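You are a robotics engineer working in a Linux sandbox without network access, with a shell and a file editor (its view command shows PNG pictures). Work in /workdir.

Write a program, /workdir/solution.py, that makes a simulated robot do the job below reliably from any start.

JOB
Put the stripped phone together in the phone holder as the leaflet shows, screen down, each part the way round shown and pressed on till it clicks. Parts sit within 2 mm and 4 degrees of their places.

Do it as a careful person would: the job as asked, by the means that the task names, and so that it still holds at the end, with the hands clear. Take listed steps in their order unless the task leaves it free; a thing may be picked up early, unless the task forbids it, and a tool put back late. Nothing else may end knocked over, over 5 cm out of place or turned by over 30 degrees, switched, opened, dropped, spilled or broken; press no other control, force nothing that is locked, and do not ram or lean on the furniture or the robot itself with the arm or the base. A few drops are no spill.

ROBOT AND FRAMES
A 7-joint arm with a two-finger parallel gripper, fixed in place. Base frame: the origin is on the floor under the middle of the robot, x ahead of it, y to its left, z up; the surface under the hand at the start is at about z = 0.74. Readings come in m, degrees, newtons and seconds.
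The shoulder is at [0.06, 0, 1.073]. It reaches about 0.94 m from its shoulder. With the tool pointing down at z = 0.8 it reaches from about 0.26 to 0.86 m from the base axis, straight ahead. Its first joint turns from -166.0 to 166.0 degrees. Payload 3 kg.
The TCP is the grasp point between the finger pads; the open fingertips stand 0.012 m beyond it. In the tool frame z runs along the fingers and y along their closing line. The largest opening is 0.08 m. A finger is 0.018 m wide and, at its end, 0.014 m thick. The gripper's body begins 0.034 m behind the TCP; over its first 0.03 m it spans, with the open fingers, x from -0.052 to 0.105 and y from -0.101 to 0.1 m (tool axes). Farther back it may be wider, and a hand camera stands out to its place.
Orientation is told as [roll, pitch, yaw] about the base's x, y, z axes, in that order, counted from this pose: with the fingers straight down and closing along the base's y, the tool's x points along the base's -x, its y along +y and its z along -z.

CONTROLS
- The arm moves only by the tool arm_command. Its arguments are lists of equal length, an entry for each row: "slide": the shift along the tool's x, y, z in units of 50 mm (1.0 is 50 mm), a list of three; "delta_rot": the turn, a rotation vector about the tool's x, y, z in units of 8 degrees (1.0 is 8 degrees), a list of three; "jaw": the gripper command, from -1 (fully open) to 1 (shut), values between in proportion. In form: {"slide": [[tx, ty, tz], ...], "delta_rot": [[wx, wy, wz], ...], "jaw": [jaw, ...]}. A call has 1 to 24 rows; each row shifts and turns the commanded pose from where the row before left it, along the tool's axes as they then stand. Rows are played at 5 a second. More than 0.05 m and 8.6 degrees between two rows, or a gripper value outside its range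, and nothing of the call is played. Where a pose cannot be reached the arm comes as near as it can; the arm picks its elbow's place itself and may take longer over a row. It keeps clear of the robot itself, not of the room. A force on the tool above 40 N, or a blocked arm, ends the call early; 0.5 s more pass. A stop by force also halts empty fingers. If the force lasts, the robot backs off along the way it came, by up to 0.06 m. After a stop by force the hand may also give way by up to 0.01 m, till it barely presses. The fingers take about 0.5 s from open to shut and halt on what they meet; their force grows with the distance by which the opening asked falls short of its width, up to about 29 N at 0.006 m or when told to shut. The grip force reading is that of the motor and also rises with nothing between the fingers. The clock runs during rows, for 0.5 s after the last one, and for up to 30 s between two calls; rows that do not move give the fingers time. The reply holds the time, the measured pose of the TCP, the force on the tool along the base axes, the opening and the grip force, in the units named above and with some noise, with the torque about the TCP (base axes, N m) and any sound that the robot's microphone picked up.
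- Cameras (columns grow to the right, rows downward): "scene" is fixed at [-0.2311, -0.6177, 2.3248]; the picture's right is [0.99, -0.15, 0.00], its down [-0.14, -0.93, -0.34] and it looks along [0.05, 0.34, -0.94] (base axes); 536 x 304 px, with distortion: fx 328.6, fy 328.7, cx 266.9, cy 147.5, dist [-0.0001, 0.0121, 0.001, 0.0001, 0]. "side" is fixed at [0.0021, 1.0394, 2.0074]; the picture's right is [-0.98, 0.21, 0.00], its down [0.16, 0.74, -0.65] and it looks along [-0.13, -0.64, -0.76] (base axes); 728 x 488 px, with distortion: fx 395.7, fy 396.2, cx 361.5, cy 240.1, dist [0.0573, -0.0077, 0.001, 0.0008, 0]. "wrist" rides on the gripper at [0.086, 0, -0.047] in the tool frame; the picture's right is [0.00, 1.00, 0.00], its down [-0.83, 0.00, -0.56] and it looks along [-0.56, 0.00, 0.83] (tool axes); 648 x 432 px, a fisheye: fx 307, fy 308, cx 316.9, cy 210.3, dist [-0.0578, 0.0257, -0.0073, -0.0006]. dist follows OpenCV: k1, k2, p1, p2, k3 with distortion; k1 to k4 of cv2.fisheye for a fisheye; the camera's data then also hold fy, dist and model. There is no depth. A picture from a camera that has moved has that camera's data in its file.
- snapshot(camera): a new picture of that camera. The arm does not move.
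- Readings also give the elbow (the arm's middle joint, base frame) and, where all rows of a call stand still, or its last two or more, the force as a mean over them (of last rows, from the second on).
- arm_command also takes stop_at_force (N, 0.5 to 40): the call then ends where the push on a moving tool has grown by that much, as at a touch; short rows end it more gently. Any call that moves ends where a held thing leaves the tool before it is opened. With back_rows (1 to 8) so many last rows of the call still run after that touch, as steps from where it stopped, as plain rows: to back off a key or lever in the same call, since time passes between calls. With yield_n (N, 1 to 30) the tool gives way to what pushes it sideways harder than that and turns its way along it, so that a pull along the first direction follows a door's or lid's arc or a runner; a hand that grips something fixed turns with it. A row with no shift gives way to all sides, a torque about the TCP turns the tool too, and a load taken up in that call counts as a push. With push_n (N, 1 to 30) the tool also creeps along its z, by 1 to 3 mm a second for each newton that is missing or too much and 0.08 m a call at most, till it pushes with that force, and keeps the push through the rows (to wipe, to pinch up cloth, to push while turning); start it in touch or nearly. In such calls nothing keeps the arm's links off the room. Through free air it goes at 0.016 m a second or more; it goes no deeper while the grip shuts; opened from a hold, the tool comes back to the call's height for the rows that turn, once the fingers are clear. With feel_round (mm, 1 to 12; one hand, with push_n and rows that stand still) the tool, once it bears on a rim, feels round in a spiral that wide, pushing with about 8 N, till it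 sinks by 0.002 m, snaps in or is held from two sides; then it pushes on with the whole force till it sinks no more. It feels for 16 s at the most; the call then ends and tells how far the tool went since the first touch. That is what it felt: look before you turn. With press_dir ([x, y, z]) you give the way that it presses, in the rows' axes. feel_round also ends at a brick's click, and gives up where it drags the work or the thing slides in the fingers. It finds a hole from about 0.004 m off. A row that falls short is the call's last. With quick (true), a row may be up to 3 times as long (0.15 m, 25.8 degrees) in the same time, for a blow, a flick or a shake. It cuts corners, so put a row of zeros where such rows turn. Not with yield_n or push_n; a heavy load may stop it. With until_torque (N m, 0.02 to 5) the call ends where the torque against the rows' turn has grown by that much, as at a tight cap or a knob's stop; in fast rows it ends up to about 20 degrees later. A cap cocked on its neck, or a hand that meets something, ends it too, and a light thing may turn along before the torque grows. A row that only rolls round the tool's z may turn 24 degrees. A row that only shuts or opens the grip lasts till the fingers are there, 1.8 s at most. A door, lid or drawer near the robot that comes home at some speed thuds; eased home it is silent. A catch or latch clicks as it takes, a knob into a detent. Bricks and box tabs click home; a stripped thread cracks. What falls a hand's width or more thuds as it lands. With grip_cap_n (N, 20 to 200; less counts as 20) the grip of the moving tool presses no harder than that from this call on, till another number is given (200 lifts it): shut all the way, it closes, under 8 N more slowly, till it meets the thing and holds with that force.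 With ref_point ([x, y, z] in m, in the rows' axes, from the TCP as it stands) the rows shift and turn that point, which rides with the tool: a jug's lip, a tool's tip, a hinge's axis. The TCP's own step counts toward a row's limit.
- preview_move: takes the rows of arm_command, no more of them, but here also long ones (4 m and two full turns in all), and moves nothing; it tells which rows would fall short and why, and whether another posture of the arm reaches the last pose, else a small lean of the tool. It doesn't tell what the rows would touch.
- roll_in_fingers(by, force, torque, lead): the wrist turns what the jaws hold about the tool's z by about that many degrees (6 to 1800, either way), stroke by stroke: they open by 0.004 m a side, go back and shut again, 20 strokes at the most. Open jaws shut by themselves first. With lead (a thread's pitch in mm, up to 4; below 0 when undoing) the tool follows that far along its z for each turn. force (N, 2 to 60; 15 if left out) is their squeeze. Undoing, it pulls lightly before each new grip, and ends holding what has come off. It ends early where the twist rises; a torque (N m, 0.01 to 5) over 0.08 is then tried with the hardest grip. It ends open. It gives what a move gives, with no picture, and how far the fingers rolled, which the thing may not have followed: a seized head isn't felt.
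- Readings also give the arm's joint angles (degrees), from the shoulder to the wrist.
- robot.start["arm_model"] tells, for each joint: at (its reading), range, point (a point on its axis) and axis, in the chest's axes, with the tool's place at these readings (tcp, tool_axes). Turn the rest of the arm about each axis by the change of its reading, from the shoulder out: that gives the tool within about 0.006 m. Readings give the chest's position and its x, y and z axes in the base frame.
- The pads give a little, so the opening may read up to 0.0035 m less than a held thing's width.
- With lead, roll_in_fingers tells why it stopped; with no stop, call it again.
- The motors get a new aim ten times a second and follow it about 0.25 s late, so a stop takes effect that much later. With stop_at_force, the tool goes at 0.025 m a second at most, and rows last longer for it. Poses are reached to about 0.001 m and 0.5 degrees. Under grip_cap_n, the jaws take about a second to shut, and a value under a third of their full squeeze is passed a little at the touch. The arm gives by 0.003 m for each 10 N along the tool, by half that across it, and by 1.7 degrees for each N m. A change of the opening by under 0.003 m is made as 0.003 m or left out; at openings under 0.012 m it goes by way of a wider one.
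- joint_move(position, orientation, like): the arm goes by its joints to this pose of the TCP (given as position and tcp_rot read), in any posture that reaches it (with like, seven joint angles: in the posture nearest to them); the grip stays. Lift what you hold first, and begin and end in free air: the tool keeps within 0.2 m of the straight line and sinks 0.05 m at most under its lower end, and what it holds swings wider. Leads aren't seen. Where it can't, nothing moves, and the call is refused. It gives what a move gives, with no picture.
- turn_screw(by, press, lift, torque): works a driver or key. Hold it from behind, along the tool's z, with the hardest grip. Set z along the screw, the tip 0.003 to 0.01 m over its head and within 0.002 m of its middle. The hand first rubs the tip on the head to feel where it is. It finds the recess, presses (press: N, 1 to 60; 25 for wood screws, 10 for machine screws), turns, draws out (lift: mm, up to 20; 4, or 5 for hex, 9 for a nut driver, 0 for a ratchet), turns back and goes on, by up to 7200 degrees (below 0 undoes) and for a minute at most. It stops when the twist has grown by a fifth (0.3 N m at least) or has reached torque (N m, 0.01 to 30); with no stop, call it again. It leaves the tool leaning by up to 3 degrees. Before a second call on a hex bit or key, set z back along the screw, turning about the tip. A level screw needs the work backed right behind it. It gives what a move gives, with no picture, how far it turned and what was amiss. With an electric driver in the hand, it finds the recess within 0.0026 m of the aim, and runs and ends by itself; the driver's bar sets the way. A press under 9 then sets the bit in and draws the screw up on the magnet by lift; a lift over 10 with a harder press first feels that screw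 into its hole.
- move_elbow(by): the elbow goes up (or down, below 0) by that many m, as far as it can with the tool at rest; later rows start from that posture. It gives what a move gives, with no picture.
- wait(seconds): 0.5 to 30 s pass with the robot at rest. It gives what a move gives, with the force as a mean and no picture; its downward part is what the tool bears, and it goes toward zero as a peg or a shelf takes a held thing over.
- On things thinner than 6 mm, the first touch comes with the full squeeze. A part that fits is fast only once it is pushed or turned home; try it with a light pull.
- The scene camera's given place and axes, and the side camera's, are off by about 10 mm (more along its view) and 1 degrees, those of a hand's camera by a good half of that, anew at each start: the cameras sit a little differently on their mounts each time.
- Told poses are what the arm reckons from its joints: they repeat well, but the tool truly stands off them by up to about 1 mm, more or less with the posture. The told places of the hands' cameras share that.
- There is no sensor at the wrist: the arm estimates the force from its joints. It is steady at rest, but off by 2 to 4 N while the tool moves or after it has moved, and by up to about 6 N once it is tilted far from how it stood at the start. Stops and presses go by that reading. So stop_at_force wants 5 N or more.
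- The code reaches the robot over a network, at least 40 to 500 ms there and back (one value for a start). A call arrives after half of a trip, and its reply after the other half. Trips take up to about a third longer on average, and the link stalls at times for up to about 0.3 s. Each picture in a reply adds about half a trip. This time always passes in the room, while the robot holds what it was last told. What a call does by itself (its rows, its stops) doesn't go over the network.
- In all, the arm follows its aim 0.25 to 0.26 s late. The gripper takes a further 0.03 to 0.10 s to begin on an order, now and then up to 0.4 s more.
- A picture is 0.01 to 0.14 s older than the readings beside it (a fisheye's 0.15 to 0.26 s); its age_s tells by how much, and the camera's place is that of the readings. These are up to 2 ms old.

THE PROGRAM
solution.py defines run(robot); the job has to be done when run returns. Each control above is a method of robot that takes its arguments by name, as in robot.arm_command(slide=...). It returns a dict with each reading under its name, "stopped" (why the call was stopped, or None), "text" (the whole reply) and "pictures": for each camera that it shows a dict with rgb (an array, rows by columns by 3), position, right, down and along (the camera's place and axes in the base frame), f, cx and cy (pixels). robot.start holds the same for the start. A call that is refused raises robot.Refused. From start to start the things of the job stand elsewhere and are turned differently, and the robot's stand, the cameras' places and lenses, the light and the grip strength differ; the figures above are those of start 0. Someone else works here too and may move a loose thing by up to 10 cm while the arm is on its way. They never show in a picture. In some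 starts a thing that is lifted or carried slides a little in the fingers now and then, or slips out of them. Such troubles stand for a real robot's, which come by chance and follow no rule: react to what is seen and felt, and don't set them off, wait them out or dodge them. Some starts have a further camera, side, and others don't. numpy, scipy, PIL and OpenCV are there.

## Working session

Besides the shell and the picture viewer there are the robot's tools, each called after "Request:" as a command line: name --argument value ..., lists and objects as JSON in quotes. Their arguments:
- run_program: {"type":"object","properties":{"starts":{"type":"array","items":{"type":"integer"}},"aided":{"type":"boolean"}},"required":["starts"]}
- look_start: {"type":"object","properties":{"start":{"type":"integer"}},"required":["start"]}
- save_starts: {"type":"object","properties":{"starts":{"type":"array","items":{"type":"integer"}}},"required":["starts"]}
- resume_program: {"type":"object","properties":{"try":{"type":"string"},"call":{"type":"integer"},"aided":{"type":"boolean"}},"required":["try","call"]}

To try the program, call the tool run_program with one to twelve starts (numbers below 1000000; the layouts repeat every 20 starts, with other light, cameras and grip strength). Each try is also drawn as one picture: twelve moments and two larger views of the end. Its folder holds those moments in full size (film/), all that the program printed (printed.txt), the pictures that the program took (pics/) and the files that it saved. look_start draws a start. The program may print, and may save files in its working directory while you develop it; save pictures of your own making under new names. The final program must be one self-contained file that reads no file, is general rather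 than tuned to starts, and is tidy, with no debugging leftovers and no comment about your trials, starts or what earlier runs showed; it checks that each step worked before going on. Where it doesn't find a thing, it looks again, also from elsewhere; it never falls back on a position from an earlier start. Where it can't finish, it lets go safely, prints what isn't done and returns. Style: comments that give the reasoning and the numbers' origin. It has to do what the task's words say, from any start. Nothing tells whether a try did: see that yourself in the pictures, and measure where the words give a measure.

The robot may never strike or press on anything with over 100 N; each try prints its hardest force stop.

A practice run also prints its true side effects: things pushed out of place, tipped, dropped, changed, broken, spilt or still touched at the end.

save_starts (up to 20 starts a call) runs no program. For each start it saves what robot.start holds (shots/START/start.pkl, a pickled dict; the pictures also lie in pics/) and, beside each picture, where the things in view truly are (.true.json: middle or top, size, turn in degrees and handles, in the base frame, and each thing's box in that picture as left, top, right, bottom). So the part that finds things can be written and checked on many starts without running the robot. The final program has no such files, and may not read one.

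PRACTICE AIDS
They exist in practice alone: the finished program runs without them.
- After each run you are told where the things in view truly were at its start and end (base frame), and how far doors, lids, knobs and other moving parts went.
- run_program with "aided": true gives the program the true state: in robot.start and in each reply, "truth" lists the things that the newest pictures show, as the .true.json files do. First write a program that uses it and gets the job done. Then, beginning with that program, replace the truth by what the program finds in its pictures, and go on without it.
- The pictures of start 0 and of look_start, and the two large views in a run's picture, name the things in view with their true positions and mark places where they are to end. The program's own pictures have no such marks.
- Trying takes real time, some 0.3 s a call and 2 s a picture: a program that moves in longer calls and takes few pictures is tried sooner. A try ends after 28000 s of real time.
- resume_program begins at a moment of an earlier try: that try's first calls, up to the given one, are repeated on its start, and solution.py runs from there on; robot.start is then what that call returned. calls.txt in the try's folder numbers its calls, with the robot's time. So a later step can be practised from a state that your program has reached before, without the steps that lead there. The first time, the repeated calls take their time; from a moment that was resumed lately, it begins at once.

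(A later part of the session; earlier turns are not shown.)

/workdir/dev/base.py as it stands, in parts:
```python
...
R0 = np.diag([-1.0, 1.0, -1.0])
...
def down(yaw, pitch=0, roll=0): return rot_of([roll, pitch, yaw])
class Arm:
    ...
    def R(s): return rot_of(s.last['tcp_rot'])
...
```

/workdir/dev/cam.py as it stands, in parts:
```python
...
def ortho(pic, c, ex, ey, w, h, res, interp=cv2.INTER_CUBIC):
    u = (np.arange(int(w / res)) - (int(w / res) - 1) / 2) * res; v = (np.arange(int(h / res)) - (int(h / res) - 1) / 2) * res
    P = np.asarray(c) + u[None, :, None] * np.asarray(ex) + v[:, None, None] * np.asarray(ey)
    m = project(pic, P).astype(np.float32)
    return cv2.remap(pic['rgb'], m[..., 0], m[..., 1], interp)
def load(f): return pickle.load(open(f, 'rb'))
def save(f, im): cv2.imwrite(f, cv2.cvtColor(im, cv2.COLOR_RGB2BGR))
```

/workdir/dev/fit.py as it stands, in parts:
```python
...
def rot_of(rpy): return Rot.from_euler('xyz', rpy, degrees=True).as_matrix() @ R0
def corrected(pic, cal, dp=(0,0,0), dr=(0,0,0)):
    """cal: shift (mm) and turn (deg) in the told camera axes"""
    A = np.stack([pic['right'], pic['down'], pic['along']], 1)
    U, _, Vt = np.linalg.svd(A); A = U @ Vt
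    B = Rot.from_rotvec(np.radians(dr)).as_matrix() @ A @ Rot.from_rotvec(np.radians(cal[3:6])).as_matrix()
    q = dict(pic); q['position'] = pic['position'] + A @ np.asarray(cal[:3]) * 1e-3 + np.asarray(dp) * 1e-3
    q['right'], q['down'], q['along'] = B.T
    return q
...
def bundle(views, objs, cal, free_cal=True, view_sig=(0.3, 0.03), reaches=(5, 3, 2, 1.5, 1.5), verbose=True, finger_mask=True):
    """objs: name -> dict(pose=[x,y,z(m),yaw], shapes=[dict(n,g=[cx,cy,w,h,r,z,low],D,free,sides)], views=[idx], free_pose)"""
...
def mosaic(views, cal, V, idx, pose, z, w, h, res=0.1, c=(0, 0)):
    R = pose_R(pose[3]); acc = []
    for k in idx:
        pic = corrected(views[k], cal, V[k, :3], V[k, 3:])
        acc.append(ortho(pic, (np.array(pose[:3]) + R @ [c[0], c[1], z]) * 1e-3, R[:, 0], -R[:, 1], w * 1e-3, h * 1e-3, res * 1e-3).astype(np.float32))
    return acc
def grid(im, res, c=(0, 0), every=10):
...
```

View /workdir/v/a.png

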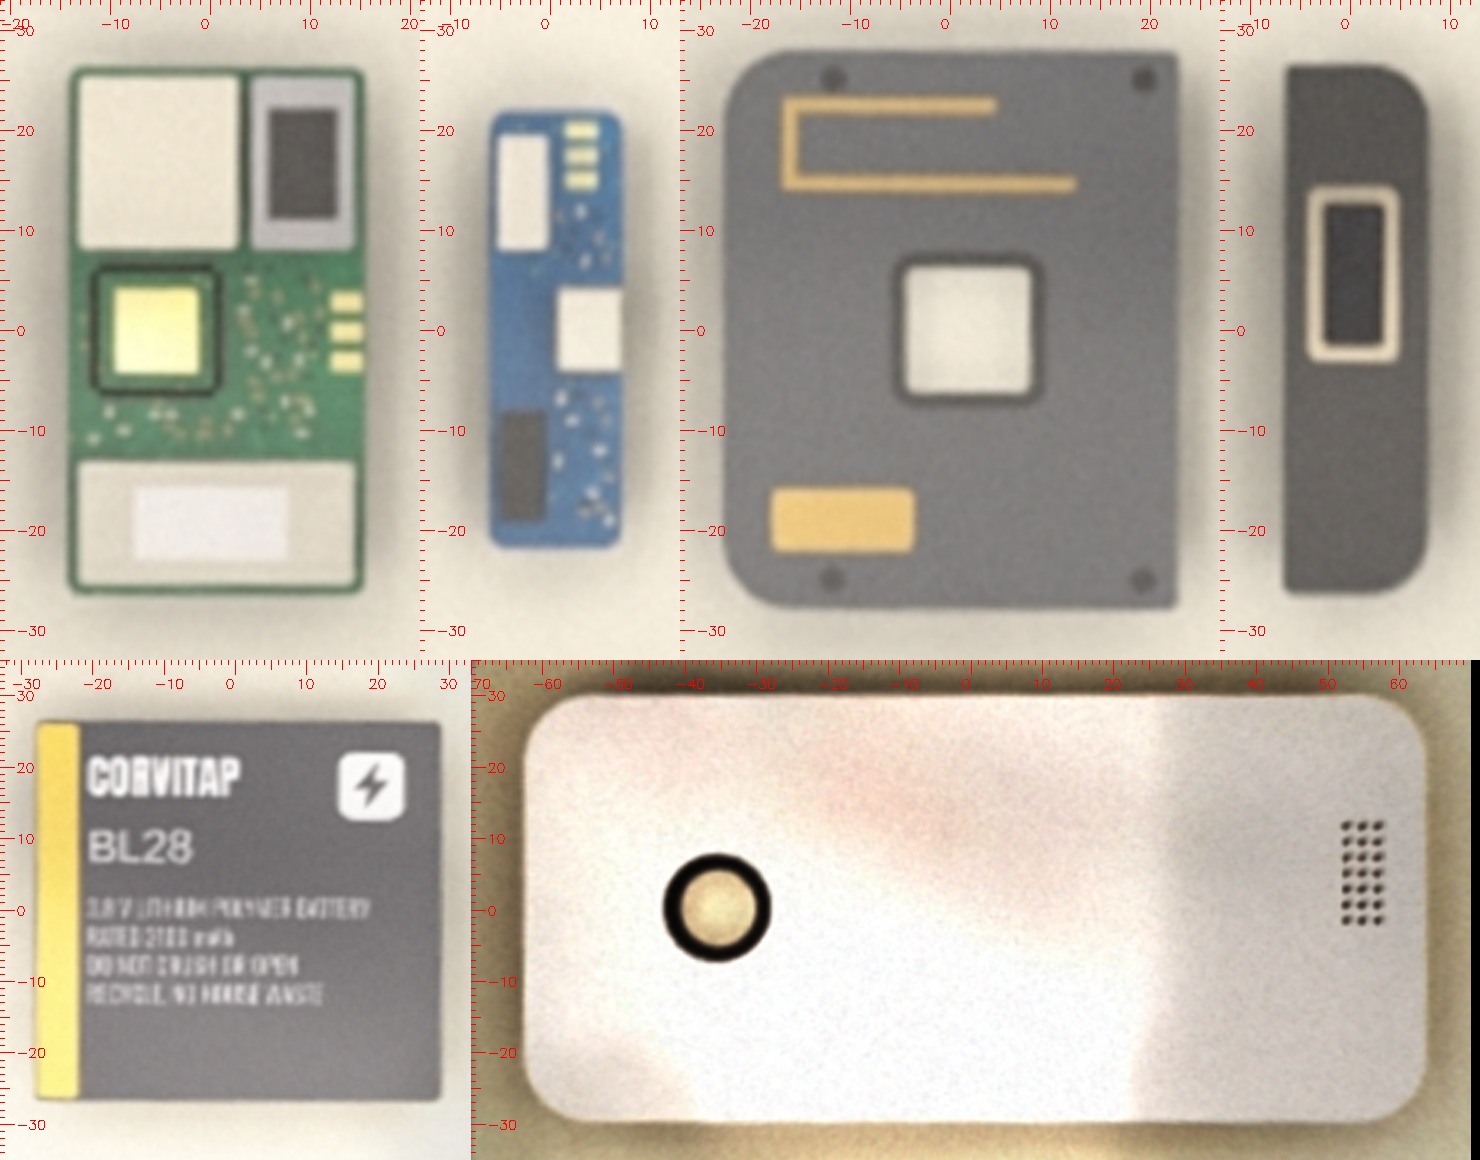

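View /workdir/v/b.png

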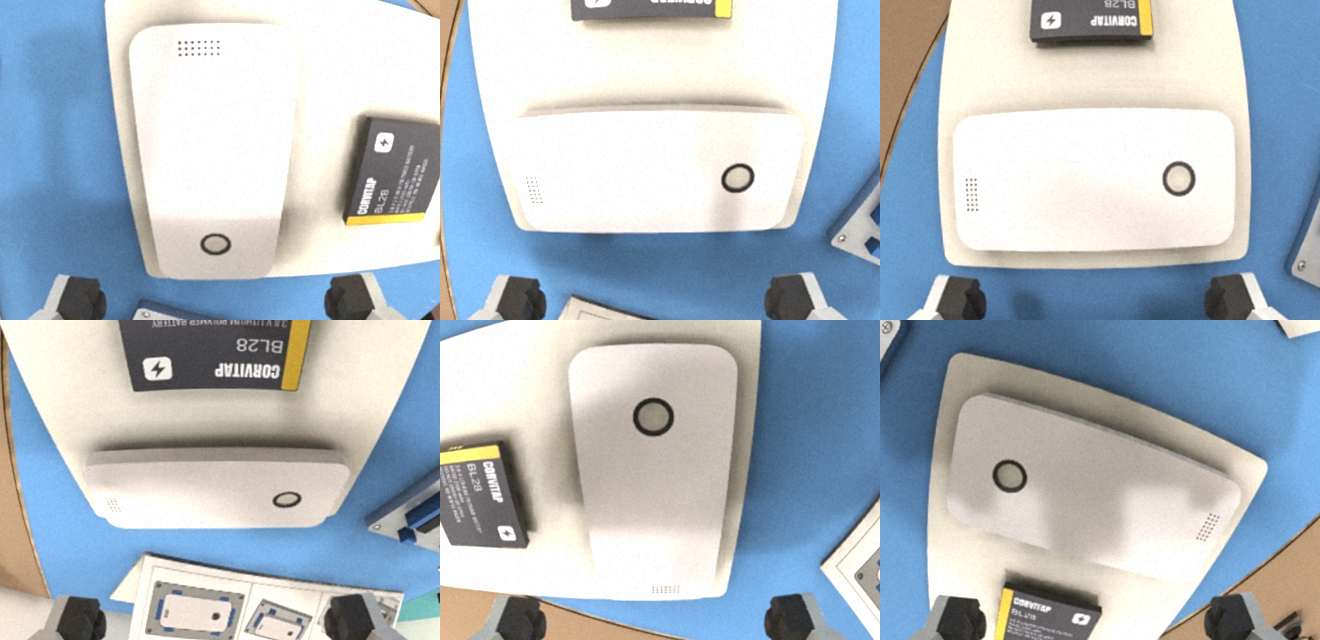

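```bash
cd /workdir; cat > /tmp/c.py <<'E'
import sys; sys.path.insert(0,'dev')
from fit import *
d='runs/004_start0/'
cal=pickle.load(open('/tmp/b0.pkl','rb'))[0]
L=lambda n:[load(d+n+'_%d.pkl'%i)['pic'] for i in range(8)]
A=(0,1,2,3,5); B=[1,1,1]; K=[-1,-1,-1]; FP=(0,1,3); v=(0,1,2,3,5,6,7)
def S(n,g,D,free=A,**k): return dict(n=n,g=g,D=D,free=free,**k)
def go(n,**objs):
    for o in objs.values(): o.setdefault('views',v); o.setdefault('free_pose',FP)
    bundle(L(n),objs,cal,free_cal=False,view_sig=(0.15,0.01),reaches=(3,2,1.5,1.5))
go('sA',coin=dict(pose=[449,208,751,-88],free_pose=(0,1),shapes=[S('dot',[0,0,5,5,2.5,4],B,(2,5),round=True)]),
 ear=dict(pose=[451,166,751,-88],shapes=[S('body',[0,0,8,13,1,4,0],B,(2,3,5,6))]))
go('sB',hp=dict(pose=[452,124,751,-88],shapes=[S('body',[0,0,12.4,8.4,0.5,4,0],[0.2,1,1.3],(2,3,5,6)),S('port',[-4.8,0,2.4,6,0,4],[1,.4,0],(0,2,3,5),sides='E')]),
 cam=dict(pose=[454,82,751,-88],shapes=[S('body',[0,0,11,11,0,4.5],B,(2,3,5))]))
go('main',main=dict(pose=[532,193.5,751,-88],shapes=[S('body',[0,0,30,53,1,1.2,0],[1,.7,1],(2,3,5,6)),S('pad',[-6,0,8.5,8.5,0,1.2],[-1,-.6,0]),S('chip',[8.6,16.7,7,11,0,2.6],B),
  S('can1',[-5.6,16.8,16,17.5,0,2.6,1.2],[-1,-.7,-1],A+(6,)),S('can2',[0,-19.3,28,12.4,0,2.6,1.2],[-1,-.7,-1],A+(6,)),S('can3',[8.6,16.8,10.5,17.5,0,2.6,1.2],[-1,-.7,-1],A+(6,)),S('lab',[-.6,-19.3,15.5,7.5,0,2.6],K)]))
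go('chg',chg=dict(pose=[535,107.5,751,-88],shapes=[S('body',[0,0,13.4,44,2,1.2,0],[1,.7,.4],(2,3,5,6)),S('usb',[3.4,0,6.6,8.4,0,3.6,1.2],[-1,-.7,-.4],A+(6,),sides='NSW'),S('conn',[-3.3,13.8,5,11.6,0,3,1.2],[-1,-.7,-.4],A+(6,)),S('blk',[-3.3,-13.6,4.6,11,0,3,1.2],[0,.4,1],A+(6,))]))
go('cov',cov=dict(pose=[624,191,751,-88],shapes=[S('body',[0,0,45.6,56,8,4,3],B,(2,3,4,5,6),sides='NSW'),S('east',[0,0,45.6,56,0,4,3],B,(2,),sides='E'),S('patch',[-11,-19,14.4,6.2,0.5,4],[-1,-.6,0]),S('hole',[1.8,0,12.8,12.8,1,4],K),S('tr1',[-2,14.6,29,1.6,0,4],[-1,-.6,0],(1,3,5),sides='NS'),S('tr2',[-6,22.5,21,1.6,0,4],[-1,-.6,0],(1,3,5),sides='NS'),S('tr3',[-16.2,18.5,1.6,6,0,4],[-1,-.6,0],(0,2,5),sides='EW')]))
go('spk',spk=dict(pose=[627,110.5,751,-88],shapes=[S('body',[0,0,14.6,53,6,6,4],B,(2,3,4,5,6),sides='NSE'),S('west',[0,0,14.6,53,0,6,4],B,(2,),sides='W'),S('out',[-.2,5.6,9.2,17.6,1,6],K),S('in',[-.2,5.6,6,14.4,0,6],B)]))
go('bat',bat=dict(pose=[539,-329,751,-65],shapes=[S('body',[0,0,57,53,0.5,5,0],B,(2,3,5,6),sides='NSE'),S('west',[0,0,57,53,0.5,5,0],B,(2,),sides='W',only='near'),S('strip',[-25.3,0,6,52,0,5],[-1,-.8,0],(0,5),sides='E'),S('logo',[18.7,17.2,9.4,9.4,2,5],K)]))
go('shell',shell=dict(pose=[622,-290,751,-65],shapes=[S('body',[0,0,126,60,10,8],K,(2,3,4,5),only='far'),S('ring',[-36,0,15.2,15.2,7.6,8],B,(0,1,2,5),round=True),S('hole',[-36,0,10.5,10.5,5,8],K,(0,1,2,5),round=True)]))
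views=[load('runs/003_start0/holder_%d.pkl'%i)['pic'] for i in range(9)]
V=np.zeros((9,6))
save('v/a.png',np.vstack([grid(np.mean(mosaic(views,cal,V,idx,[557,-90,740,-90],z,190,110,0.2),0),0.2) for z,idx in((8,(1,4,5,8)),(16,(1,4,5,8)))]))
E
time python3 /tmp/c.py
```

```text
cal [ 1.22  3.14 -1.16 -0.13  0.15  0.78] bloom [0.1] med 0.09926609740070155
coin [449.5  207.32 751.   -88.  ]
   dot        [0.  0.  5.  5.  2.5 4.7] 112 med 0.12
ear [450.8  165.33 751.   -88.33]
   body       [ 0.    0.    8.08 13.05  1.    4.46  0.36] 238 med 0.09
cal [ 1.22  3.14 -1.16 -0.13  0.15  0.78] bloom [0.26] med 0.11334152603526743
hp [452.52 123.23 751.   -88.2 ]
   body       [ 0.    0.   12.54  8.93  0.5   4.83  0.42] 247 med 0.11
   port       [-4.83  0.    2.38  6.    0.    4.88] 35 med 0.12
cam [453.86  81.34 751.   -87.92]
   body       [ 0.    0.   11.08 11.07  0.    4.61] 280 med 0.11
cal [ 1.22  3.14 -1.16 -0.13  0.15  0.78] bloom [-0.22] med 0.12437555860122484
main [531.93 192.3  751.   -88.2 ]
   body       [ 0.    0.   29.78 53.01  1.    1.28  0.16] 1033 med 0.13
   pad        [-6.06 -0.04  8.47  8.57  0.    1.28] 224 med 0.14
   chip       [ 8.45 16.51  6.74 10.78  0.    3.63] 224 med 0.13
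   can1       [-5.79 16.53 15.88 17.18  0.    3.54  3.45] 439 med 0.10
   can2       [ -0.03 -18.97  27.28  12.21   0.     3.69   3.42] 493 med 0.13
   can3       [ 8.4  16.54 10.27 17.11  0.    3.5   3.48] 357 med 0.09
   lab        [ -0.55 -18.99  15.3    7.32   0.     3.69] 308 med 0.14
cal [ 1.22  3.14 -1.16 -0.13  0.15  0.78] bloom [-0.47] med 0.14703571926186304
chg [535.06 107.4  751.   -88.19]
   body       [ 0.    0.   13.01 43.47  2.    1.16 -0.12] 727 med 0.16
   usb        [ 3.35 -0.02  6.63  8.4   0.    4.26  3.16] 133 med 0.09
   conn       [-3.27 13.45  5.29 11.6   0.    3.5   3.41] 203 med 0.12
   blk        [ -3.77 -13.58   5.26  10.57   0.     3.18   1.17] 179 med 0.17
cal [ 1.22  3.14 -1.16 -0.13  0.15  0.78] bloom [0.36] med 0.1214080641131773
cov [624.04 190.81 751.   -88.21]
   body       [ 0.    0.   45.86 56.22  7.4   4.14  2.28] 830 med 0.11
   east       [ 0.    0.   45.81 56.    0.    4.    3.  ] 378 med 0.12
   patch      [-10.77 -19.01  13.86   5.92   0.5    4.17] 252 med 0.11
   hole       [ 1.69  0.01 11.97 12.14  1.    3.77] 308 med 0.15
   tr1        [-2.   14.58 29.    1.13  0.    4.11] 392 med 0.14
   tr2        [-6.   22.42 21.    1.11  0.    4.07] 280 med 0.12
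   tr3        [-16.19  18.5    1.15   6.     0.     4.13] 70 med 0.14
cal [ 1.22  3.14 -1.16 -0.13  0.15  0.78] bloom [0.41] med 0.11903085706122674
spk [627.01 110.33 751.   -88.26]
   body       [ 0.    0.   14.92 53.48  6.29  5.82  4.41] 453 med 0.13
   west       [ 0.    0.   14.78 53.    0.    6.    4.  ] 360 med 0.11
   out        [-0.34  5.53  8.78 16.98  1.    6.01] 336 med 0.10
   in         [-0.33  5.49  6.68 14.81  0.    6.02] 252 med 0.13
cal [ 1.22  3.14 -1.16 -0.13  0.15  0.78] bloom [0.39] med 0.12920755968634512
bat [ 539.07 -329.5   751.    -65.1 ]
   body       [ 0.    0.   57.1  53.47  0.5   5.41  0.34] 1137 med 0.13
   west       [ 0.    0.   56.92 53.    0.5   5.    0.  ] 44 med 0.24
   strip      [-25.48   0.     6.    52.     0.     5.45] 357 med 0.11
   logo       [18.56 17.43  8.79  8.92  2.    5.47] 252 med 0.13
cal [ 1.22  3.14 -1.16 -0.13  0.15  0.78] bloom [0.04] med 0.14011174413184024
shell [ 622.36 -290.46  751.    -65.09]
   body       [  0.     0.   126.31  59.84   9.8    8.05] 2015 med 0.15
   ring       [-36.1    0.05  14.78  15.2    7.6    8.06] 336 med 0.09
   hole       [-36.08   0.08  10.84  10.5    5.     7.52] 252 med 0.19
real	0m4.554s
user	0m7.565s
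sys	0m0.310s
```

View /workdir/v/a.png

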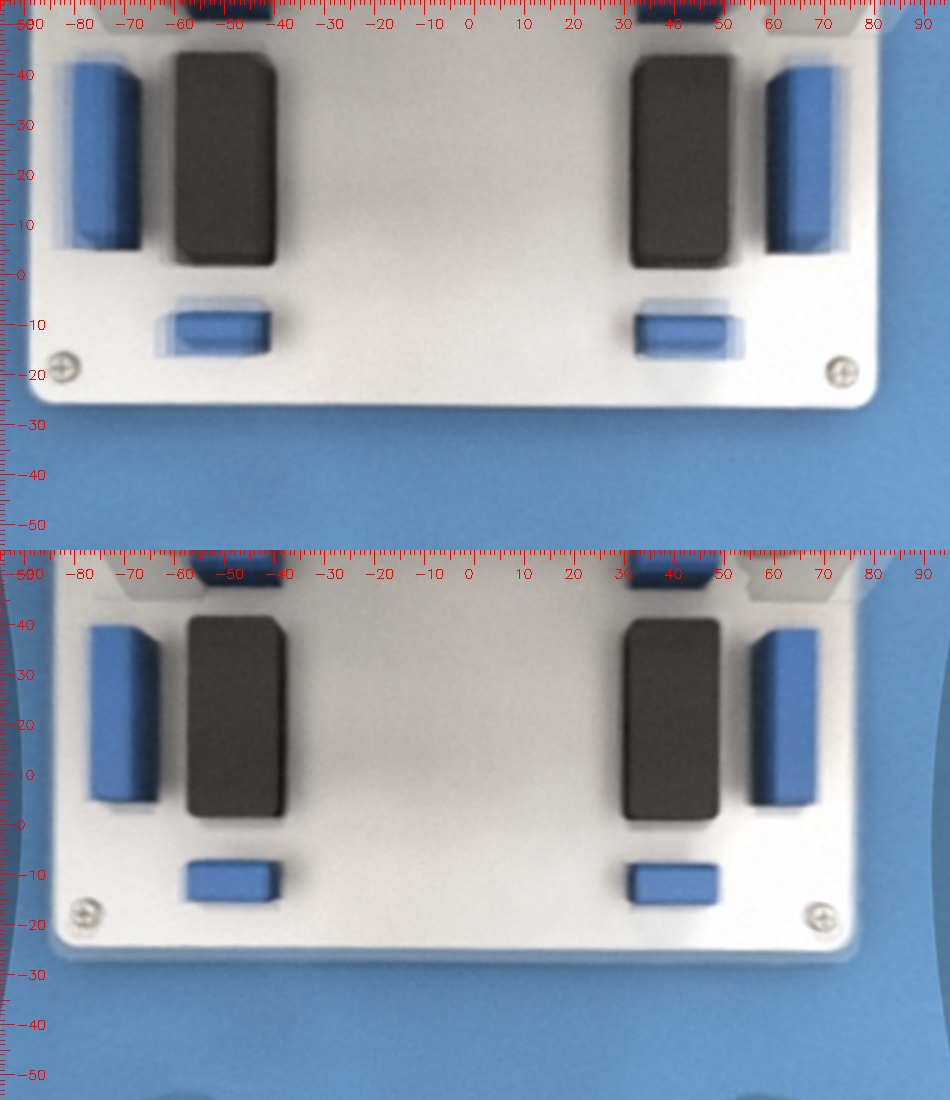

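```bash
cd /workdir; cat > /tmp/c.py <<'E'
import sys; sys.path.insert(0,'dev')
from fit import *
cal=pickle.load(open('/tmp/b0.pkl','rb'))[0]
views=[load('runs/003_start0/holder_%d.pkl'%i)['pic'] for i in range(9)]
A=(0,1,2,3,5,6); B=[1,1,1]; K=[-1,-1,-1]
def S(n,g,D,free=A,**k): return dict(n=n,g=g,D=D,free=free,**k)
sh=[S('plate',[0,0,170,94,5,8],[-1,-.6,-.3],(2,3,4,5))]
for sx in (-1,1):
    sh+=[S('pad',[sx*44,0,18,40,2,15,8],B),S('end',[sx*68,0,8,35,0,18,8],[1,.7,.4])]
    for sy in (-1,1): sh+=[S('side',[sx*44,sy*33,18,8,0,18,8],[1,.7,.4])]
objs=dict(h=dict(pose=[578,-85.5,740,-90.5],free_pose=(0,1,3),views=range(9),shapes=sh))
c,V=bundle(views,objs,cal,free_cal=True,view_sig=(0.2,0.02),reaches=(5,4,3,2,1.5,1.5))
print(V[:,:3])
# fingers: draw nominal edges
ims=[]
for j,w in ((-1,80),(0.25,30),(1,0)):
    d=load('runs/003_start0/jaw_%+.2f.pkl'%j); pic=corrected(d['pic'],cal); R=rot_of(d['tcp_rot']); p=np.array(d['position'])
    if j==-1: print('told cam in tool',R.T@(d['pic']['position']-p),R.T@d['pic']['along'],R.T@d['pic']['right'],'true',R.T@(pic['position']-p))
    ims.append(grid(255*(ortho(pic,p+R@[0.009,0,0],R[:,1],-R[:,2],0.12,0.04,0.0001)/255)**0.6,0.1))
save('v/a.png',np.vstack(ims))
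E
time python3 /tmp/c.py
```

```text
cal [ 0.9   3.   -1.08 -0.1   0.23  0.63] bloom [0.13] med 0.1071168669136905
h [578.25 -85.63 740.   -90.12]
   plate      [  0.     0.   168.53  94.29   5.18   8.68] 4077 med 0.09
   pad        [-44.17   0.06  18.07  40.04   2.    16.66   8.8 ] 933 med 0.11
   end        [-66.59   0.05   9.08  34.04   0.    19.5    8.66] 700 med 0.13
   side       [-44.21 -32.79  16.36   7.95   0.    18.89   8.91] 414 med 0.16
   side       [-44.19  32.84  16.1    8.01   0.    19.53   8.67] 351 med 0.12
   pad        [44.07  0.08 18.04 40.08  2.   16.66  8.86] 933 med 0.13
   end        [66.58  0.13  9.03 34.08  0.   19.45  8.75] 717 med 0.11
   side       [ 44.07 -32.83  16.33   7.91   0.    19.     9.15] 424 med 0.13
   side       [44.09 32.81 15.98  8.05  0.   19.53  8.83] 409 med 0.10
[[ 0.02  0.08 -0.07]
 [ 0.14  0.16  0.05]
 [-0.16 -0.23 -0.16]
 [-0.13  0.03 -0.1 ]
 [-0.03  0.01  0.07]
 [ 0.17  0.26  0.03]
 [-0.06 -0.08  0.16]
 [-0.02 -0.17  0.1 ]
 [ 0.07 -0.07 -0.18]]
told cam in tool [ 0.09 -0.   -0.05] [-0.56 -0.    0.83] [-0.  1.  0.] true [ 0.08  0.   -0.05]
real	0m3.458s
user	0m4.526s
sys	0m0.150s
```

View /workdir/v/a.png

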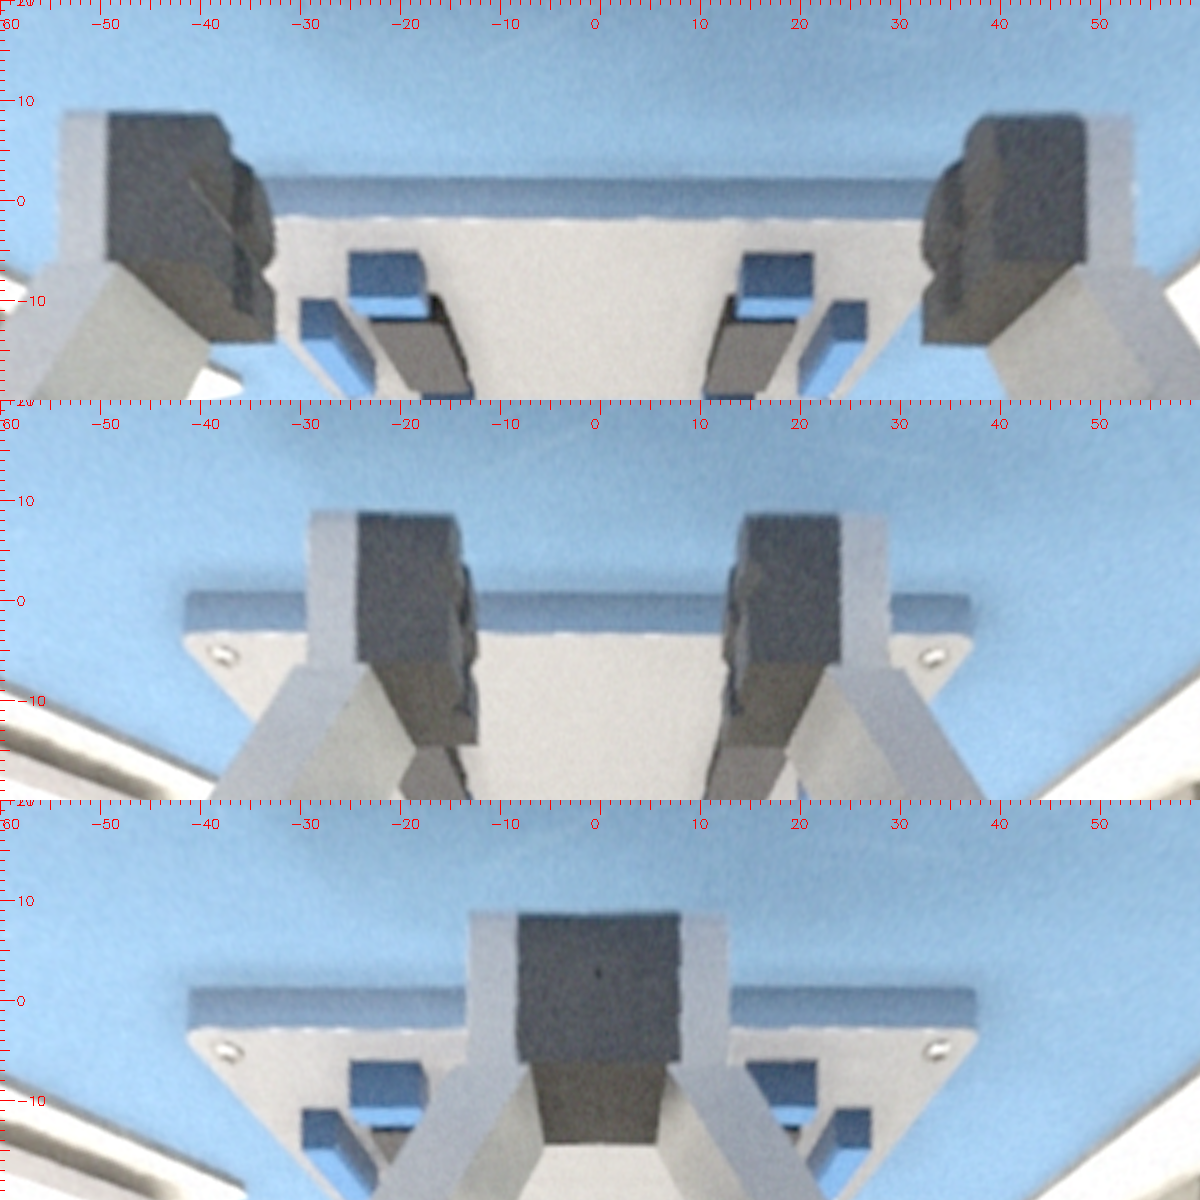

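```bash
cd /workdir; cat > dev/ex4.py <<'E'
def run(robot):
    a = Arm(robot)
    out = open('log.txt', 'w')
    def row(v=(0,0,0), w=(0,0,0), n=1):
        a.last = robot.arm_command(slide=[(np.array(v) / 50).tolist()] * n, delta_rot=[(np.array(w) / 8).tolist()] * n, jaw=[a.jaw] * n)
    a.go([0.55, -0.09, 0.80], down(30))
    row(n=3)
    p0 = a.p; Ra = a.R
    def rep(tag):
        print(tag, np.round((a.p - p0) * 1e3, 1), np.round(Ra.T @ (a.p - p0) * 1e3, 1), a.last['tcp_rot'], a.last['joint angles'], file=out)
    for k in range(16): row(v=(0.25, 0, 0)); rep('x%.2f' % (0.25 * (k + 1)))
    for k in range(8): row(v=(-0.25, 0, 0)); rep('x%.2f' % (4 - 0.25 * (k + 1)))
    for k in range(10): row(w=(0, 0, 0.15)); rep('rz%.2f' % (0.15 * (k + 1)))
    for k in range(10): row(w=(0, 0.15, 0)); rep('ry%.2f' % (0.15 * (k + 1)))
    for k in range(6):
        row(v=(0, 0, -10)); row(v=(0, 0, 10)); rep('updown')
    for k in range(6):
        row(v=(0.25, 0, -10)); row(v=(0, 0, 10)); rep('updown+x.25')
    out.close()
E
cat dev/base.py dev/ex4.py > solution.py
```

```text
(no output)
```

Request:
run_program --starts '[0]'

```text
start 0: the program ran to its end; ended at 54 s after 70 calls; force stops 0; side effects: none; picture: runs/005_start0/film.png
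truly, at the start (base frame, m): phone frame middle [0.456, -0.368, 0.754], turned -65.0 degrees; coin motor middle [0.449, 0.208, 0.753], turned -88.0 degrees; grilled earpiece middle [0.451, 0.166, 0.753], turned -88.0 degrees; headphone module middle [0.452, 0.124, 0.753], turned -88.0 degrees; phone main board middle [0.532, 0.193, 0.753], turned -88.0 degrees; square camera middle [0.454, 0.082, 0.754], turned -88.0 degrees; narrow charging board middle [0.535, 0.108, 0.753], turned -88.0 degrees; inner cover middle [0.624, 0.191, 0.753], turned -88.0 degrees; long loudspeaker middle [0.627, 0.111, 0.754], turned -88.0 degrees; flat battery middle [0.539, -0.329, 0.754], turned -65.0 degrees; phone back shell middle [0.622, -0.29, 0.755], turned -65.0 degrees; large parts rest middle [0.539, -0.329, 0.749], turned -65.0 degrees; phone leaflet middle [0.849, -0.094, 0.873], turned -93.0 degrees; small parts rest middle [0.543, 0.148, 0.748], turned -88.0 degrees
truly, at the end (base frame, m): phone frame middle [0.456, -0.368, 0.754], turned -65.0 degrees; coin motor middle [0.449, 0.208, 0.753], turned -88.0 degrees; grilled earpiece middle [0.451, 0.166, 0.753], turned -88.0 degrees; headphone module middle [0.452, 0.124, 0.753], turned -88.0 degrees; phone main board middle [0.532, 0.193, 0.753], turned -88.0 degrees; square camera middle [0.454, 0.082, 0.754], turned -88.0 degrees; narrow charging board middle [0.535, 0.108, 0.753], turned -88.0 degrees; inner cover middle [0.624, 0.191, 0.753], turned -88.0 degrees; long loudspeaker middle [0.627, 0.111, 0.754], turned -88.0 degrees; flat battery middle [0.539, -0.329, 0.754], turned -65.0 degrees; phone back shell middle [0.622, -0.29, 0.755], turned -65.0 degrees; large parts rest middle [0.539, -0.329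, 0.749], turned -65.0 degrees; small parts rest middle [0.543, 0.148, 0.748], turned -88.0 degrees; phone leaflet middle [0.849, -0.094, 0.873], turned -93.0 degrees; small plug middle [0.553, 0.285, 0.744], turned -90.0 degrees; worn thumb stick middle [0.648, -0.495, 0.753], turned -90.0 degrees
```

```bash
cd /workdir; cat runs/005_start0/log.txt
```

```text
x0.25 [0. 0. 0.] [0. 0. 0.] [-0.1, 0.0, 30.2] [0.1, 22.2, -9.2, 136.8, 9.2, 21.4, -47.1]
x0.50 [0. 0. 0.] [0. 0. 0.] [-0.1, 0.0, 30.2] [0.1, 22.2, -9.2, 136.8, 9.2, 21.4, -47.1]
x0.75 [0. 0. 0.] [0. 0. 0.] [-0.1, 0.0, 30.2] [0.1, 22.2, -9.2, 136.8, 9.2, 21.4, -47.1]
x1.00 [0. 0. 0.] [0. 0. 0.] [-0.1, 0.0, 30.2] [0.1, 22.2, -9.2, 136.8, 9.2, 21.4, -47.1]
x1.25 [-0.9 -0.9 -0.1] [ 1.2 -0.3  0.1] [-0.1, 0.0, 30.2] [0.0, 22.1, -9.2, 137.0, 9.2, 21.3, -47.3]
x1.50 [-0.9 -0.8 -0.1] [ 1.2 -0.2  0.1] [-0.1, 0.0, 30.2] [0.0, 22.1, -9.2, 137.0, 9.2, 21.3, -47.3]
x1.75 [-0.9 -0.8 -0.1] [ 1.2 -0.2  0.1] [-0.1, 0.0, 30.2] [0.0, 22.1, -9.2, 137.0, 9.2, 21.3, -47.3]
x2.00 [-0.9 -0.8 -0.1] [ 1.2 -0.2  0.1] [-0.1, 0.0, 30.2] [0.0, 22.1, -9.2, 137.0, 9.2, 21.3, -47.3]
x2.25 [-0.9 -0.8 -0.1] [ 1.2 -0.2  0.1] [-0.1, 0.0, 30.2] [0.0, 22.1, -9.2, 137.0, 9.2, 21.3, -47.3]
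x2.50 [-0.9 -0.8 -0.1] [ 1.2 -0.2  0.1] [-0.1, 0.0, 30.2] [0.0, 22.1, -9.2, 137.0, 9.2, 21.3, -47.3]
x2.75 [-0.9 -0.8 -0.1] [ 1.2 -0.2  0.1] [-0.1, 0.0, 30.2] [0.0, 22.1, -9.2, 137.0, 9.2, 21.3, -47.3]
x3.00 [-2.1 -1.8  0.1] [ 2.7 -0.5 -0.1] [-0.1, 0.0, 30.2] [-0.1, 22.0, -9.2, 137.2, 9.2, 21.2, -47.4]
x3.25 [-2.  -1.7  0.1] [ 2.6 -0.5 -0.1] [-0.1, 0.0, 30.2] [-0.1, 22.0, -9.2, 137.2, 9.2, 21.2, -47.4]
x3.50 [-2.  -1.7  0.1] [ 2.6 -0.5 -0.1] [-0.1, 0.0, 30.2] [-0.1, 22.0, -9.2, 137.2, 9.2, 21.2, -47.4]
x3.75 [-2.  -1.7  0.1] [ 2.6 -0.5 -0.1] [-0.1, 0.0, 30.2] [-0.1, 22.0, -9.2, 137.2, 9.2, 21.2, -47.4]
x4.00 [-2.  -1.7  0.1] [ 2.6 -0.5 -0.1] [-0.1, 0.0, 30.2] [-0.1, 22.0, -9.2, 137.2, 9.2, 21.2, -47.4]
x3.75 [-2.  -1.7  0.1] [ 2.6 -0.5 -0.1] [-0.1, 0.0, 30.2] [-0.1, 22.0, -9.2, 137.2, 9.2, 21.2, -47.4]
x3.50 [-2.  -1.7  0.1] [ 2.6 -0.5 -0.1] [-0.1, 0.0, 30.2] [-0.1, 22.0, -9.2, 137.2, 9.2, 21.2, -47.4]
x3.25 [-2.  -1.7  0.1] [ 2.6 -0.5 -0.1] [-0.1, 0.0, 30.2] [-0.1, 22.0, -9.2, 137.2, 9.2, 21.2, -47.4]
x3.00 [-2.  -1.7  0.1] [ 2.6 -0.5 -0.1] [-0.1, 0.0, 30.2] [-0.1, 22.0, -9.2, 137.2, 9.2, 21.2, -47.4]
x2.75 [-2.  -1.7  0.1] [ 2.6 -0.5 -0.1] [-0.1, 0.0, 30.2] [-0.1, 22.0, -9.2, 137.2, 9.2, 21.2, -47.4]
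x2.50 [-2.  -1.7  0.1] [ 2.6 -0.5 -0.1] [-0.1, 0.0, 30.2] [-0.1, 22.0, -9.2, 137.2, 9.2, 21.2, -47.4]
x2.25 [-1.  -0.8  0. ] [ 1.3 -0.2  0. ] [-0.1, 0.0, 30.2] [0.0, 22.1, -9.2, 137.0, 9.2, 21.3, -47.2]
x2.00 [-1.1 -0.9  0. ] [ 1.4 -0.2  0. ] [-0.1, 0.0, 30.2] [0.0, 22.1, -9.2, 137.0, 9.2, 21.3, -47.3]
rz0.15 [-1.1 -0.9  0. ] [ 1.4 -0.2  0. ] [-0.1, 0.0, 30.2] [0.0, 22.1, -9.2, 137.0, 9.2, 21.3, -47.3]
rz0.30 [-1.  -0.8  0.1] [ 1.3 -0.2 -0.1] [-0.1, 0.0, 29.7] [0.1, 22.1, -9.3, 137.0, 9.3, 21.3, -46.8]
rz0.45 [-1.1 -0.8  0. ] [ 1.4 -0.1  0. ] [-0.1, 0.0, 29.7] [0.1, 22.1, -9.3, 137.0, 9.3, 21.3, -46.8]
rz0.60 [-1.  -0.8  0. ] [ 1.3 -0.2  0. ] [-0.1, 0.0, 29.7] [0.1, 22.1, -9.3, 137.0, 9.3, 21.3, -46.8]
rz0.75 [-1.  -0.8  0.1] [ 1.3 -0.2 -0.1] [-0.1, 0.0, 29.2] [0.2, 22.2, -9.4, 137.0, 9.4, 21.3, -46.4]
rz0.90 [-1.  -0.8  0. ] [ 1.3 -0.2  0. ] [-0.1, 0.0, 29.2] [0.2, 22.2, -9.3, 137.0, 9.4, 21.3, -46.4]
rz1.05 [-1.  -0.8  0.1] [ 1.3 -0.2 -0.1] [-0.1, 0.0, 29.2] [0.2, 22.2, -9.3, 137.0, 9.4, 21.3, -46.4]
rz1.20 [-1.  -0.8  0.1] [ 1.3 -0.2 -0.1] [-0.1, 0.0, 28.7] [0.3, 22.2, -9.4, 137.0, 9.5, 21.4, -46.0]
rz1.35 [-1.  -0.8  0.1] [ 1.3 -0.2 -0.1] [-0.1, 0.0, 28.7] [0.3, 22.2, -9.4, 137.0, 9.4, 21.4, -45.9]
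rz1.50 [-1.  -0.8  0.1] [ 1.3 -0.2 -0.1] [-0.1, 0.0, 28.7] [0.3, 22.2, -9.4, 137.0, 9.4, 21.4, -45.9]
ry0.15 [-1.  -0.8  0.1] [ 1.3 -0.2 -0.1] [-0.1, 0.0, 28.7] [0.3, 22.2, -9.4, 137.0, 9.5, 21.4, -45.9]
ry0.30 [-1.  -0.8  0.1] [ 1.3 -0.2 -0.1] [-0.1, 0.0, 28.7] [0.3, 22.2, -9.4, 137.0, 9.4, 21.4, -45.9]
ry0.45 [-1.1 -0.8  0. ] [ 1.4 -0.1  0. ] [0.2, 0.5, 28.7] [0.4, 22.2, -9.6, 136.6, 9.3, 22.1, -45.8]
ry0.60 [-0.9 -0.8  0.1] [ 1.2 -0.2 -0.1] [0.2, 0.4, 28.7] [0.4, 22.2, -9.5, 136.6, 9.3, 22.1, -45.8]
ry0.75 [-0.9 -0.9  0.1] [ 1.2 -0.3 -0.1] [-0.2, 0.7, 28.7] [1.0, 22.3, -10.1, 136.7, 8.6, 22.0, -45.0]
ry0.90 [-0.9 -0.7  0.1] [ 1.1 -0.2 -0.1] [-0.2, 0.7, 28.7] [1.0, 22.3, -10.1, 136.7, 8.6, 22.0, -45.0]
ry1.05 [-0.8 -0.8  0.1] [ 1.1 -0.3 -0.1] [0.1, 1.1, 28.7] [1.1, 22.4, -10.2, 136.3, 8.4, 22.8, -44.9]
ry1.20 [-0.8 -0.8  0.1] [ 1.1 -0.3 -0.1] [0.1, 1.1, 28.7] [1.1, 22.4, -10.2, 136.3, 8.4, 22.8, -44.9]
ry1.35 [-0.8 -0.8  0.1] [ 1.1 -0.3 -0.1] [0.1, 1.1, 28.7] [1.1, 22.4, -10.2, 136.3, 8.4, 22.8, -44.9]
ry1.50 [-0.8 -0.8  0.1] [ 1.1 -0.3 -0.1] [0.1, 1.1, 28.7] [1.1, 22.4, -10.2, 136.3, 8.4, 22.8, -44.9]
updown [-0.7 -1.   0.1] [ 1.1 -0.5 -0.1] [0.0, 1.8, 28.7] [1.6, 22.5, -10.7, 136.0, 7.5, 23.5, -44.0]
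updown [-0.9 -1.3 -0.5] [ 1.4 -0.7  0.5] [0.0, 1.8, 28.7] [1.5, 22.6, -10.6, 136.0, 7.4, 23.4, -43.9]
updown [-1.  -1.2  0. ] [ 1.5 -0.5  0. ] [0.0, 1.8, 28.7] [1.5, 22.5, -10.6, 136.1, 7.3, 23.5, -43.9]
updown [-0.7 -1.2  0.2] [ 1.2 -0.7 -0.2] [0.0, 1.8, 28.7] [1.4, 22.4, -10.5, 136.1, 7.3, 23.5, -43.8]
updown [-1.4 -1.1 -0.3] [ 1.8 -0.2  0.3] [0.0, 1.8, 28.7] [1.3, 22.4, -10.5, 136.1, 7.2, 23.4, -43.8]
updown [-1.  -0.9 -0.2] [ 1.3 -0.3  0.2] [0.0, 1.8, 28.7] [1.2, 22.5, -10.4, 136.1, 7.2, 23.4, -43.7]
updown+x.25 [-1.2 -1.2  0.1] [ 1.6 -0.4 -0.1] [0.0, 1.8, 28.7] [1.2, 22.4, -10.3, 136.1, 7.1, 23.4, -43.7]
updown+x.25 [-1.4 -1.2 -0.7] [ 1.8 -0.3  0.7] [0.0, 1.8, 28.7] [1.1, 22.5, -10.2, 136.1, 7.0, 23.3, -43.7]
updown+x.25 [-1.5 -1.4 -0.2] [ 2.  -0.5  0.2] [0.0, 1.8, 28.7] [1.0, 22.4, -10.2, 136.1, 6.9, 23.4, -43.6]
updown+x.25 [-1.7 -1.5 -0.8] [ 2.2 -0.4  0.8] [0.0, 1.8, 28.7] [0.9, 22.5, -10.1, 136.2, 6.9, 23.3, -43.6]
updown+x.25 [-2.1 -1.3 -0.5] [ 2.5 -0.1  0.5] [0.0, 1.8, 28.7] [0.8, 22.4, -10.1, 136.3, 6.8, 23.3, -43.6]
updown+x.25 [-2.3 -1.3 -0.2] [2.6 0.  0.2] [-0.1, 1.7, 28.7] [0.7, 22.3, -10.0, 136.4, 6.8, 23.1, -43.5]
```

```bash
cd /workdir; cat > dev/ex4.py <<'E'
def run(robot):
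    a = Arm(robot)
    out = open('log.txt', 'w')
    p0 = a.p; c = np.zeros(3)
    def row(v=(0,0,0), n=1, tail=0):
        v = np.array(v, float); c[:] += v * n
        a.last = robot.arm_command(slide=[(R0.T @ v / 50).tolist()] * n + [[0,0,0]] * tail, delta_rot=[[0,0,0]] * (n + tail), jaw=[a.jaw] * (n + tail))
        print(*np.round(c, 2), *np.round((a.p - p0) * 1e3, 1), *a.last['tcp_rot'], file=out)
    row(); row((0, 0, -40), 6); row()
    for v in ((1,0,0),(0,1,0),(0,0,1),(.87,.5,0)):
        for k in range(20): row(np.array(v) * 0.2)
        for k in range(12): row(np.array(v) * -0.2)
    for k in range(10): row((0,0,-10)); row((0,0,10))
    for k in range(10): row((0,0,-1), 10); row((0,0,1), 10)
    rng = np.random.default_rng(1)
    for k in range(30): row(rng.uniform(-10, 10, 3), tail=2)
    for k in range(30): row(rng.uniform(-1.5, 1.5, 3), tail=2)
    out.close()
E
cat dev/base.py dev/ex4.py > solution.py
```

```text
(no output)
```

Request:
run_program --starts '[0]'

```text
start 0: the program ran to its end; ended at 233 s after 231 calls; force stops 0; side effects: none; picture: runs/006_start0/film.png
truly, at the start (base frame, m): phone frame middle [0.456, -0.368, 0.754], turned -65.0 degrees; coin motor middle [0.449, 0.208, 0.753], turned -88.0 degrees; grilled earpiece middle [0.451, 0.166, 0.753], turned -88.0 degrees; headphone module middle [0.452, 0.124, 0.753], turned -88.0 degrees; phone main board middle [0.532, 0.193, 0.753], turned -88.0 degrees; square camera middle [0.454, 0.082, 0.754], turned -88.0 degrees; narrow charging board middle [0.535, 0.108, 0.753], turned -88.0 degrees; inner cover middle [0.624, 0.191, 0.753], turned -88.0 degrees; long loudspeaker middle [0.627, 0.111, 0.754], turned -88.0 degrees; flat battery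 middle [0.539, -0.329, 0.754], turned -65.0 degrees; phone back shell middle [0.622, -0.29, 0.755], turned -65.0 degrees; large parts rest middle [0.539, -0.329, 0.749], turned -65.0 degrees; phone leaflet middle [0.849, -0.094, 0.873], turned -93.0 degrees; small parts rest middle [0.543, 0.148, 0.748], turned -88.0 degrees
truly, at the end (base frame, m): phone frame middle [0.456, -0.368, 0.754], turned -65.0 degrees; coin motor middle [0.449, 0.208, 0.753], turned -88.0 degrees; grilled earpiece middle [0.451, 0.166, 0.753], turned -88.0 degrees; headphone module middle [0.452, 0.124, 0.753], turned -88.0 degrees; phone main board middle [0.532, 0.193, 0.753], turned -88.0 degrees; square camera middle [0.454, 0.082, 0.754], turned -88.0 degrees; narrow charging board middle [0.535, 0.108, 0.753], turned -88.0 degrees; inner cover middle [0.624, 0.191, 0.753], turned -88.0 degrees; long loudspeaker middle [0.627, 0.111, 0.754], turned -88.0 degrees; flat battery middle [0.539, -0.329, 0.754], turned -65.0 degrees; phone back shell middle [0.622, -0.29, 0.755], turned -65.0 degrees; large parts rest middle [0.539, -0.329, 0.749], turned -65.0 degrees; small parts rest middle [0.543, 0.148, 0.748], turned -88.0 degrees; phone leaflet middle [0.849, -0.094, 0.873], turned -93.0 degrees; worn thumb stick middle [0.648, -0.495, 0.753], turned -90.0 degrees; small plug middle [0.553, 0.285, 0.744], turned -90.0 degrees
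```

```bash
cd /workdir; python3 -c "import matplotlib; print(matplotlib.__version__)"; cat > /tmp/c.py <<'E'
import numpy as np, cv2
d=np.loadtxt('runs/006_start0/log.txt'); d[:,2]+=240*(np.arange(len(d))>0); d[:,5]+=240*(np.arange(len(d))>0)
im=np.full((900,1400,3),255,np.uint8)
for a in range(3):
    for y in range(-2,7): cv2.line(im,(0,250+300*a-int(y*36)),(790,250+300*a-int(y*36)),(220,220,220))
    for y in (-1,-.5,0,.5,1): cv2.line(im,(800,150+300*a-int(y*100)),(1400,150+300*a-int(y*100)),(220,220,220))
    for i in range(131):
        cv2.circle(im,(6*i,250+300*a-int(d[i,a]*36)),1,(255,0,0),-1); cv2.circle(im,(6*i,250+300*a-int(d[i,a+3]*36)),2,(0,0,255),-1)
    for i in range(131,len(d)): cv2.circle(im,(800+6*(i-131),150+300*a-int((d[i,a+3]-d[i,a])*100)),2,(0,0,255),-1)
cv2.imwrite('v/a.png',im); print(d[:3], np.abs(d[:,6:]).max(0))
E
python3 /tmp/c.py
```

```text
[[0.  0.  0.  0.  0.1 0.  0.  0.  0. ]
 [0.  0.  0.  0.  0.  0.1 0.  0.1 0. ]
 [0.  0.  0.  0.1 0.1 0.1 0.  0.  0. ]] [0.  0.1 0. ]Traceback (most recent call last):
  File "<string>", line 1, in <module>
    import matplotlib; print(matplotlib.__version__)
    ^^^^^^^^^^^^^^^^^
ModuleNotFoundError: No module named 'matplotlib'
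```

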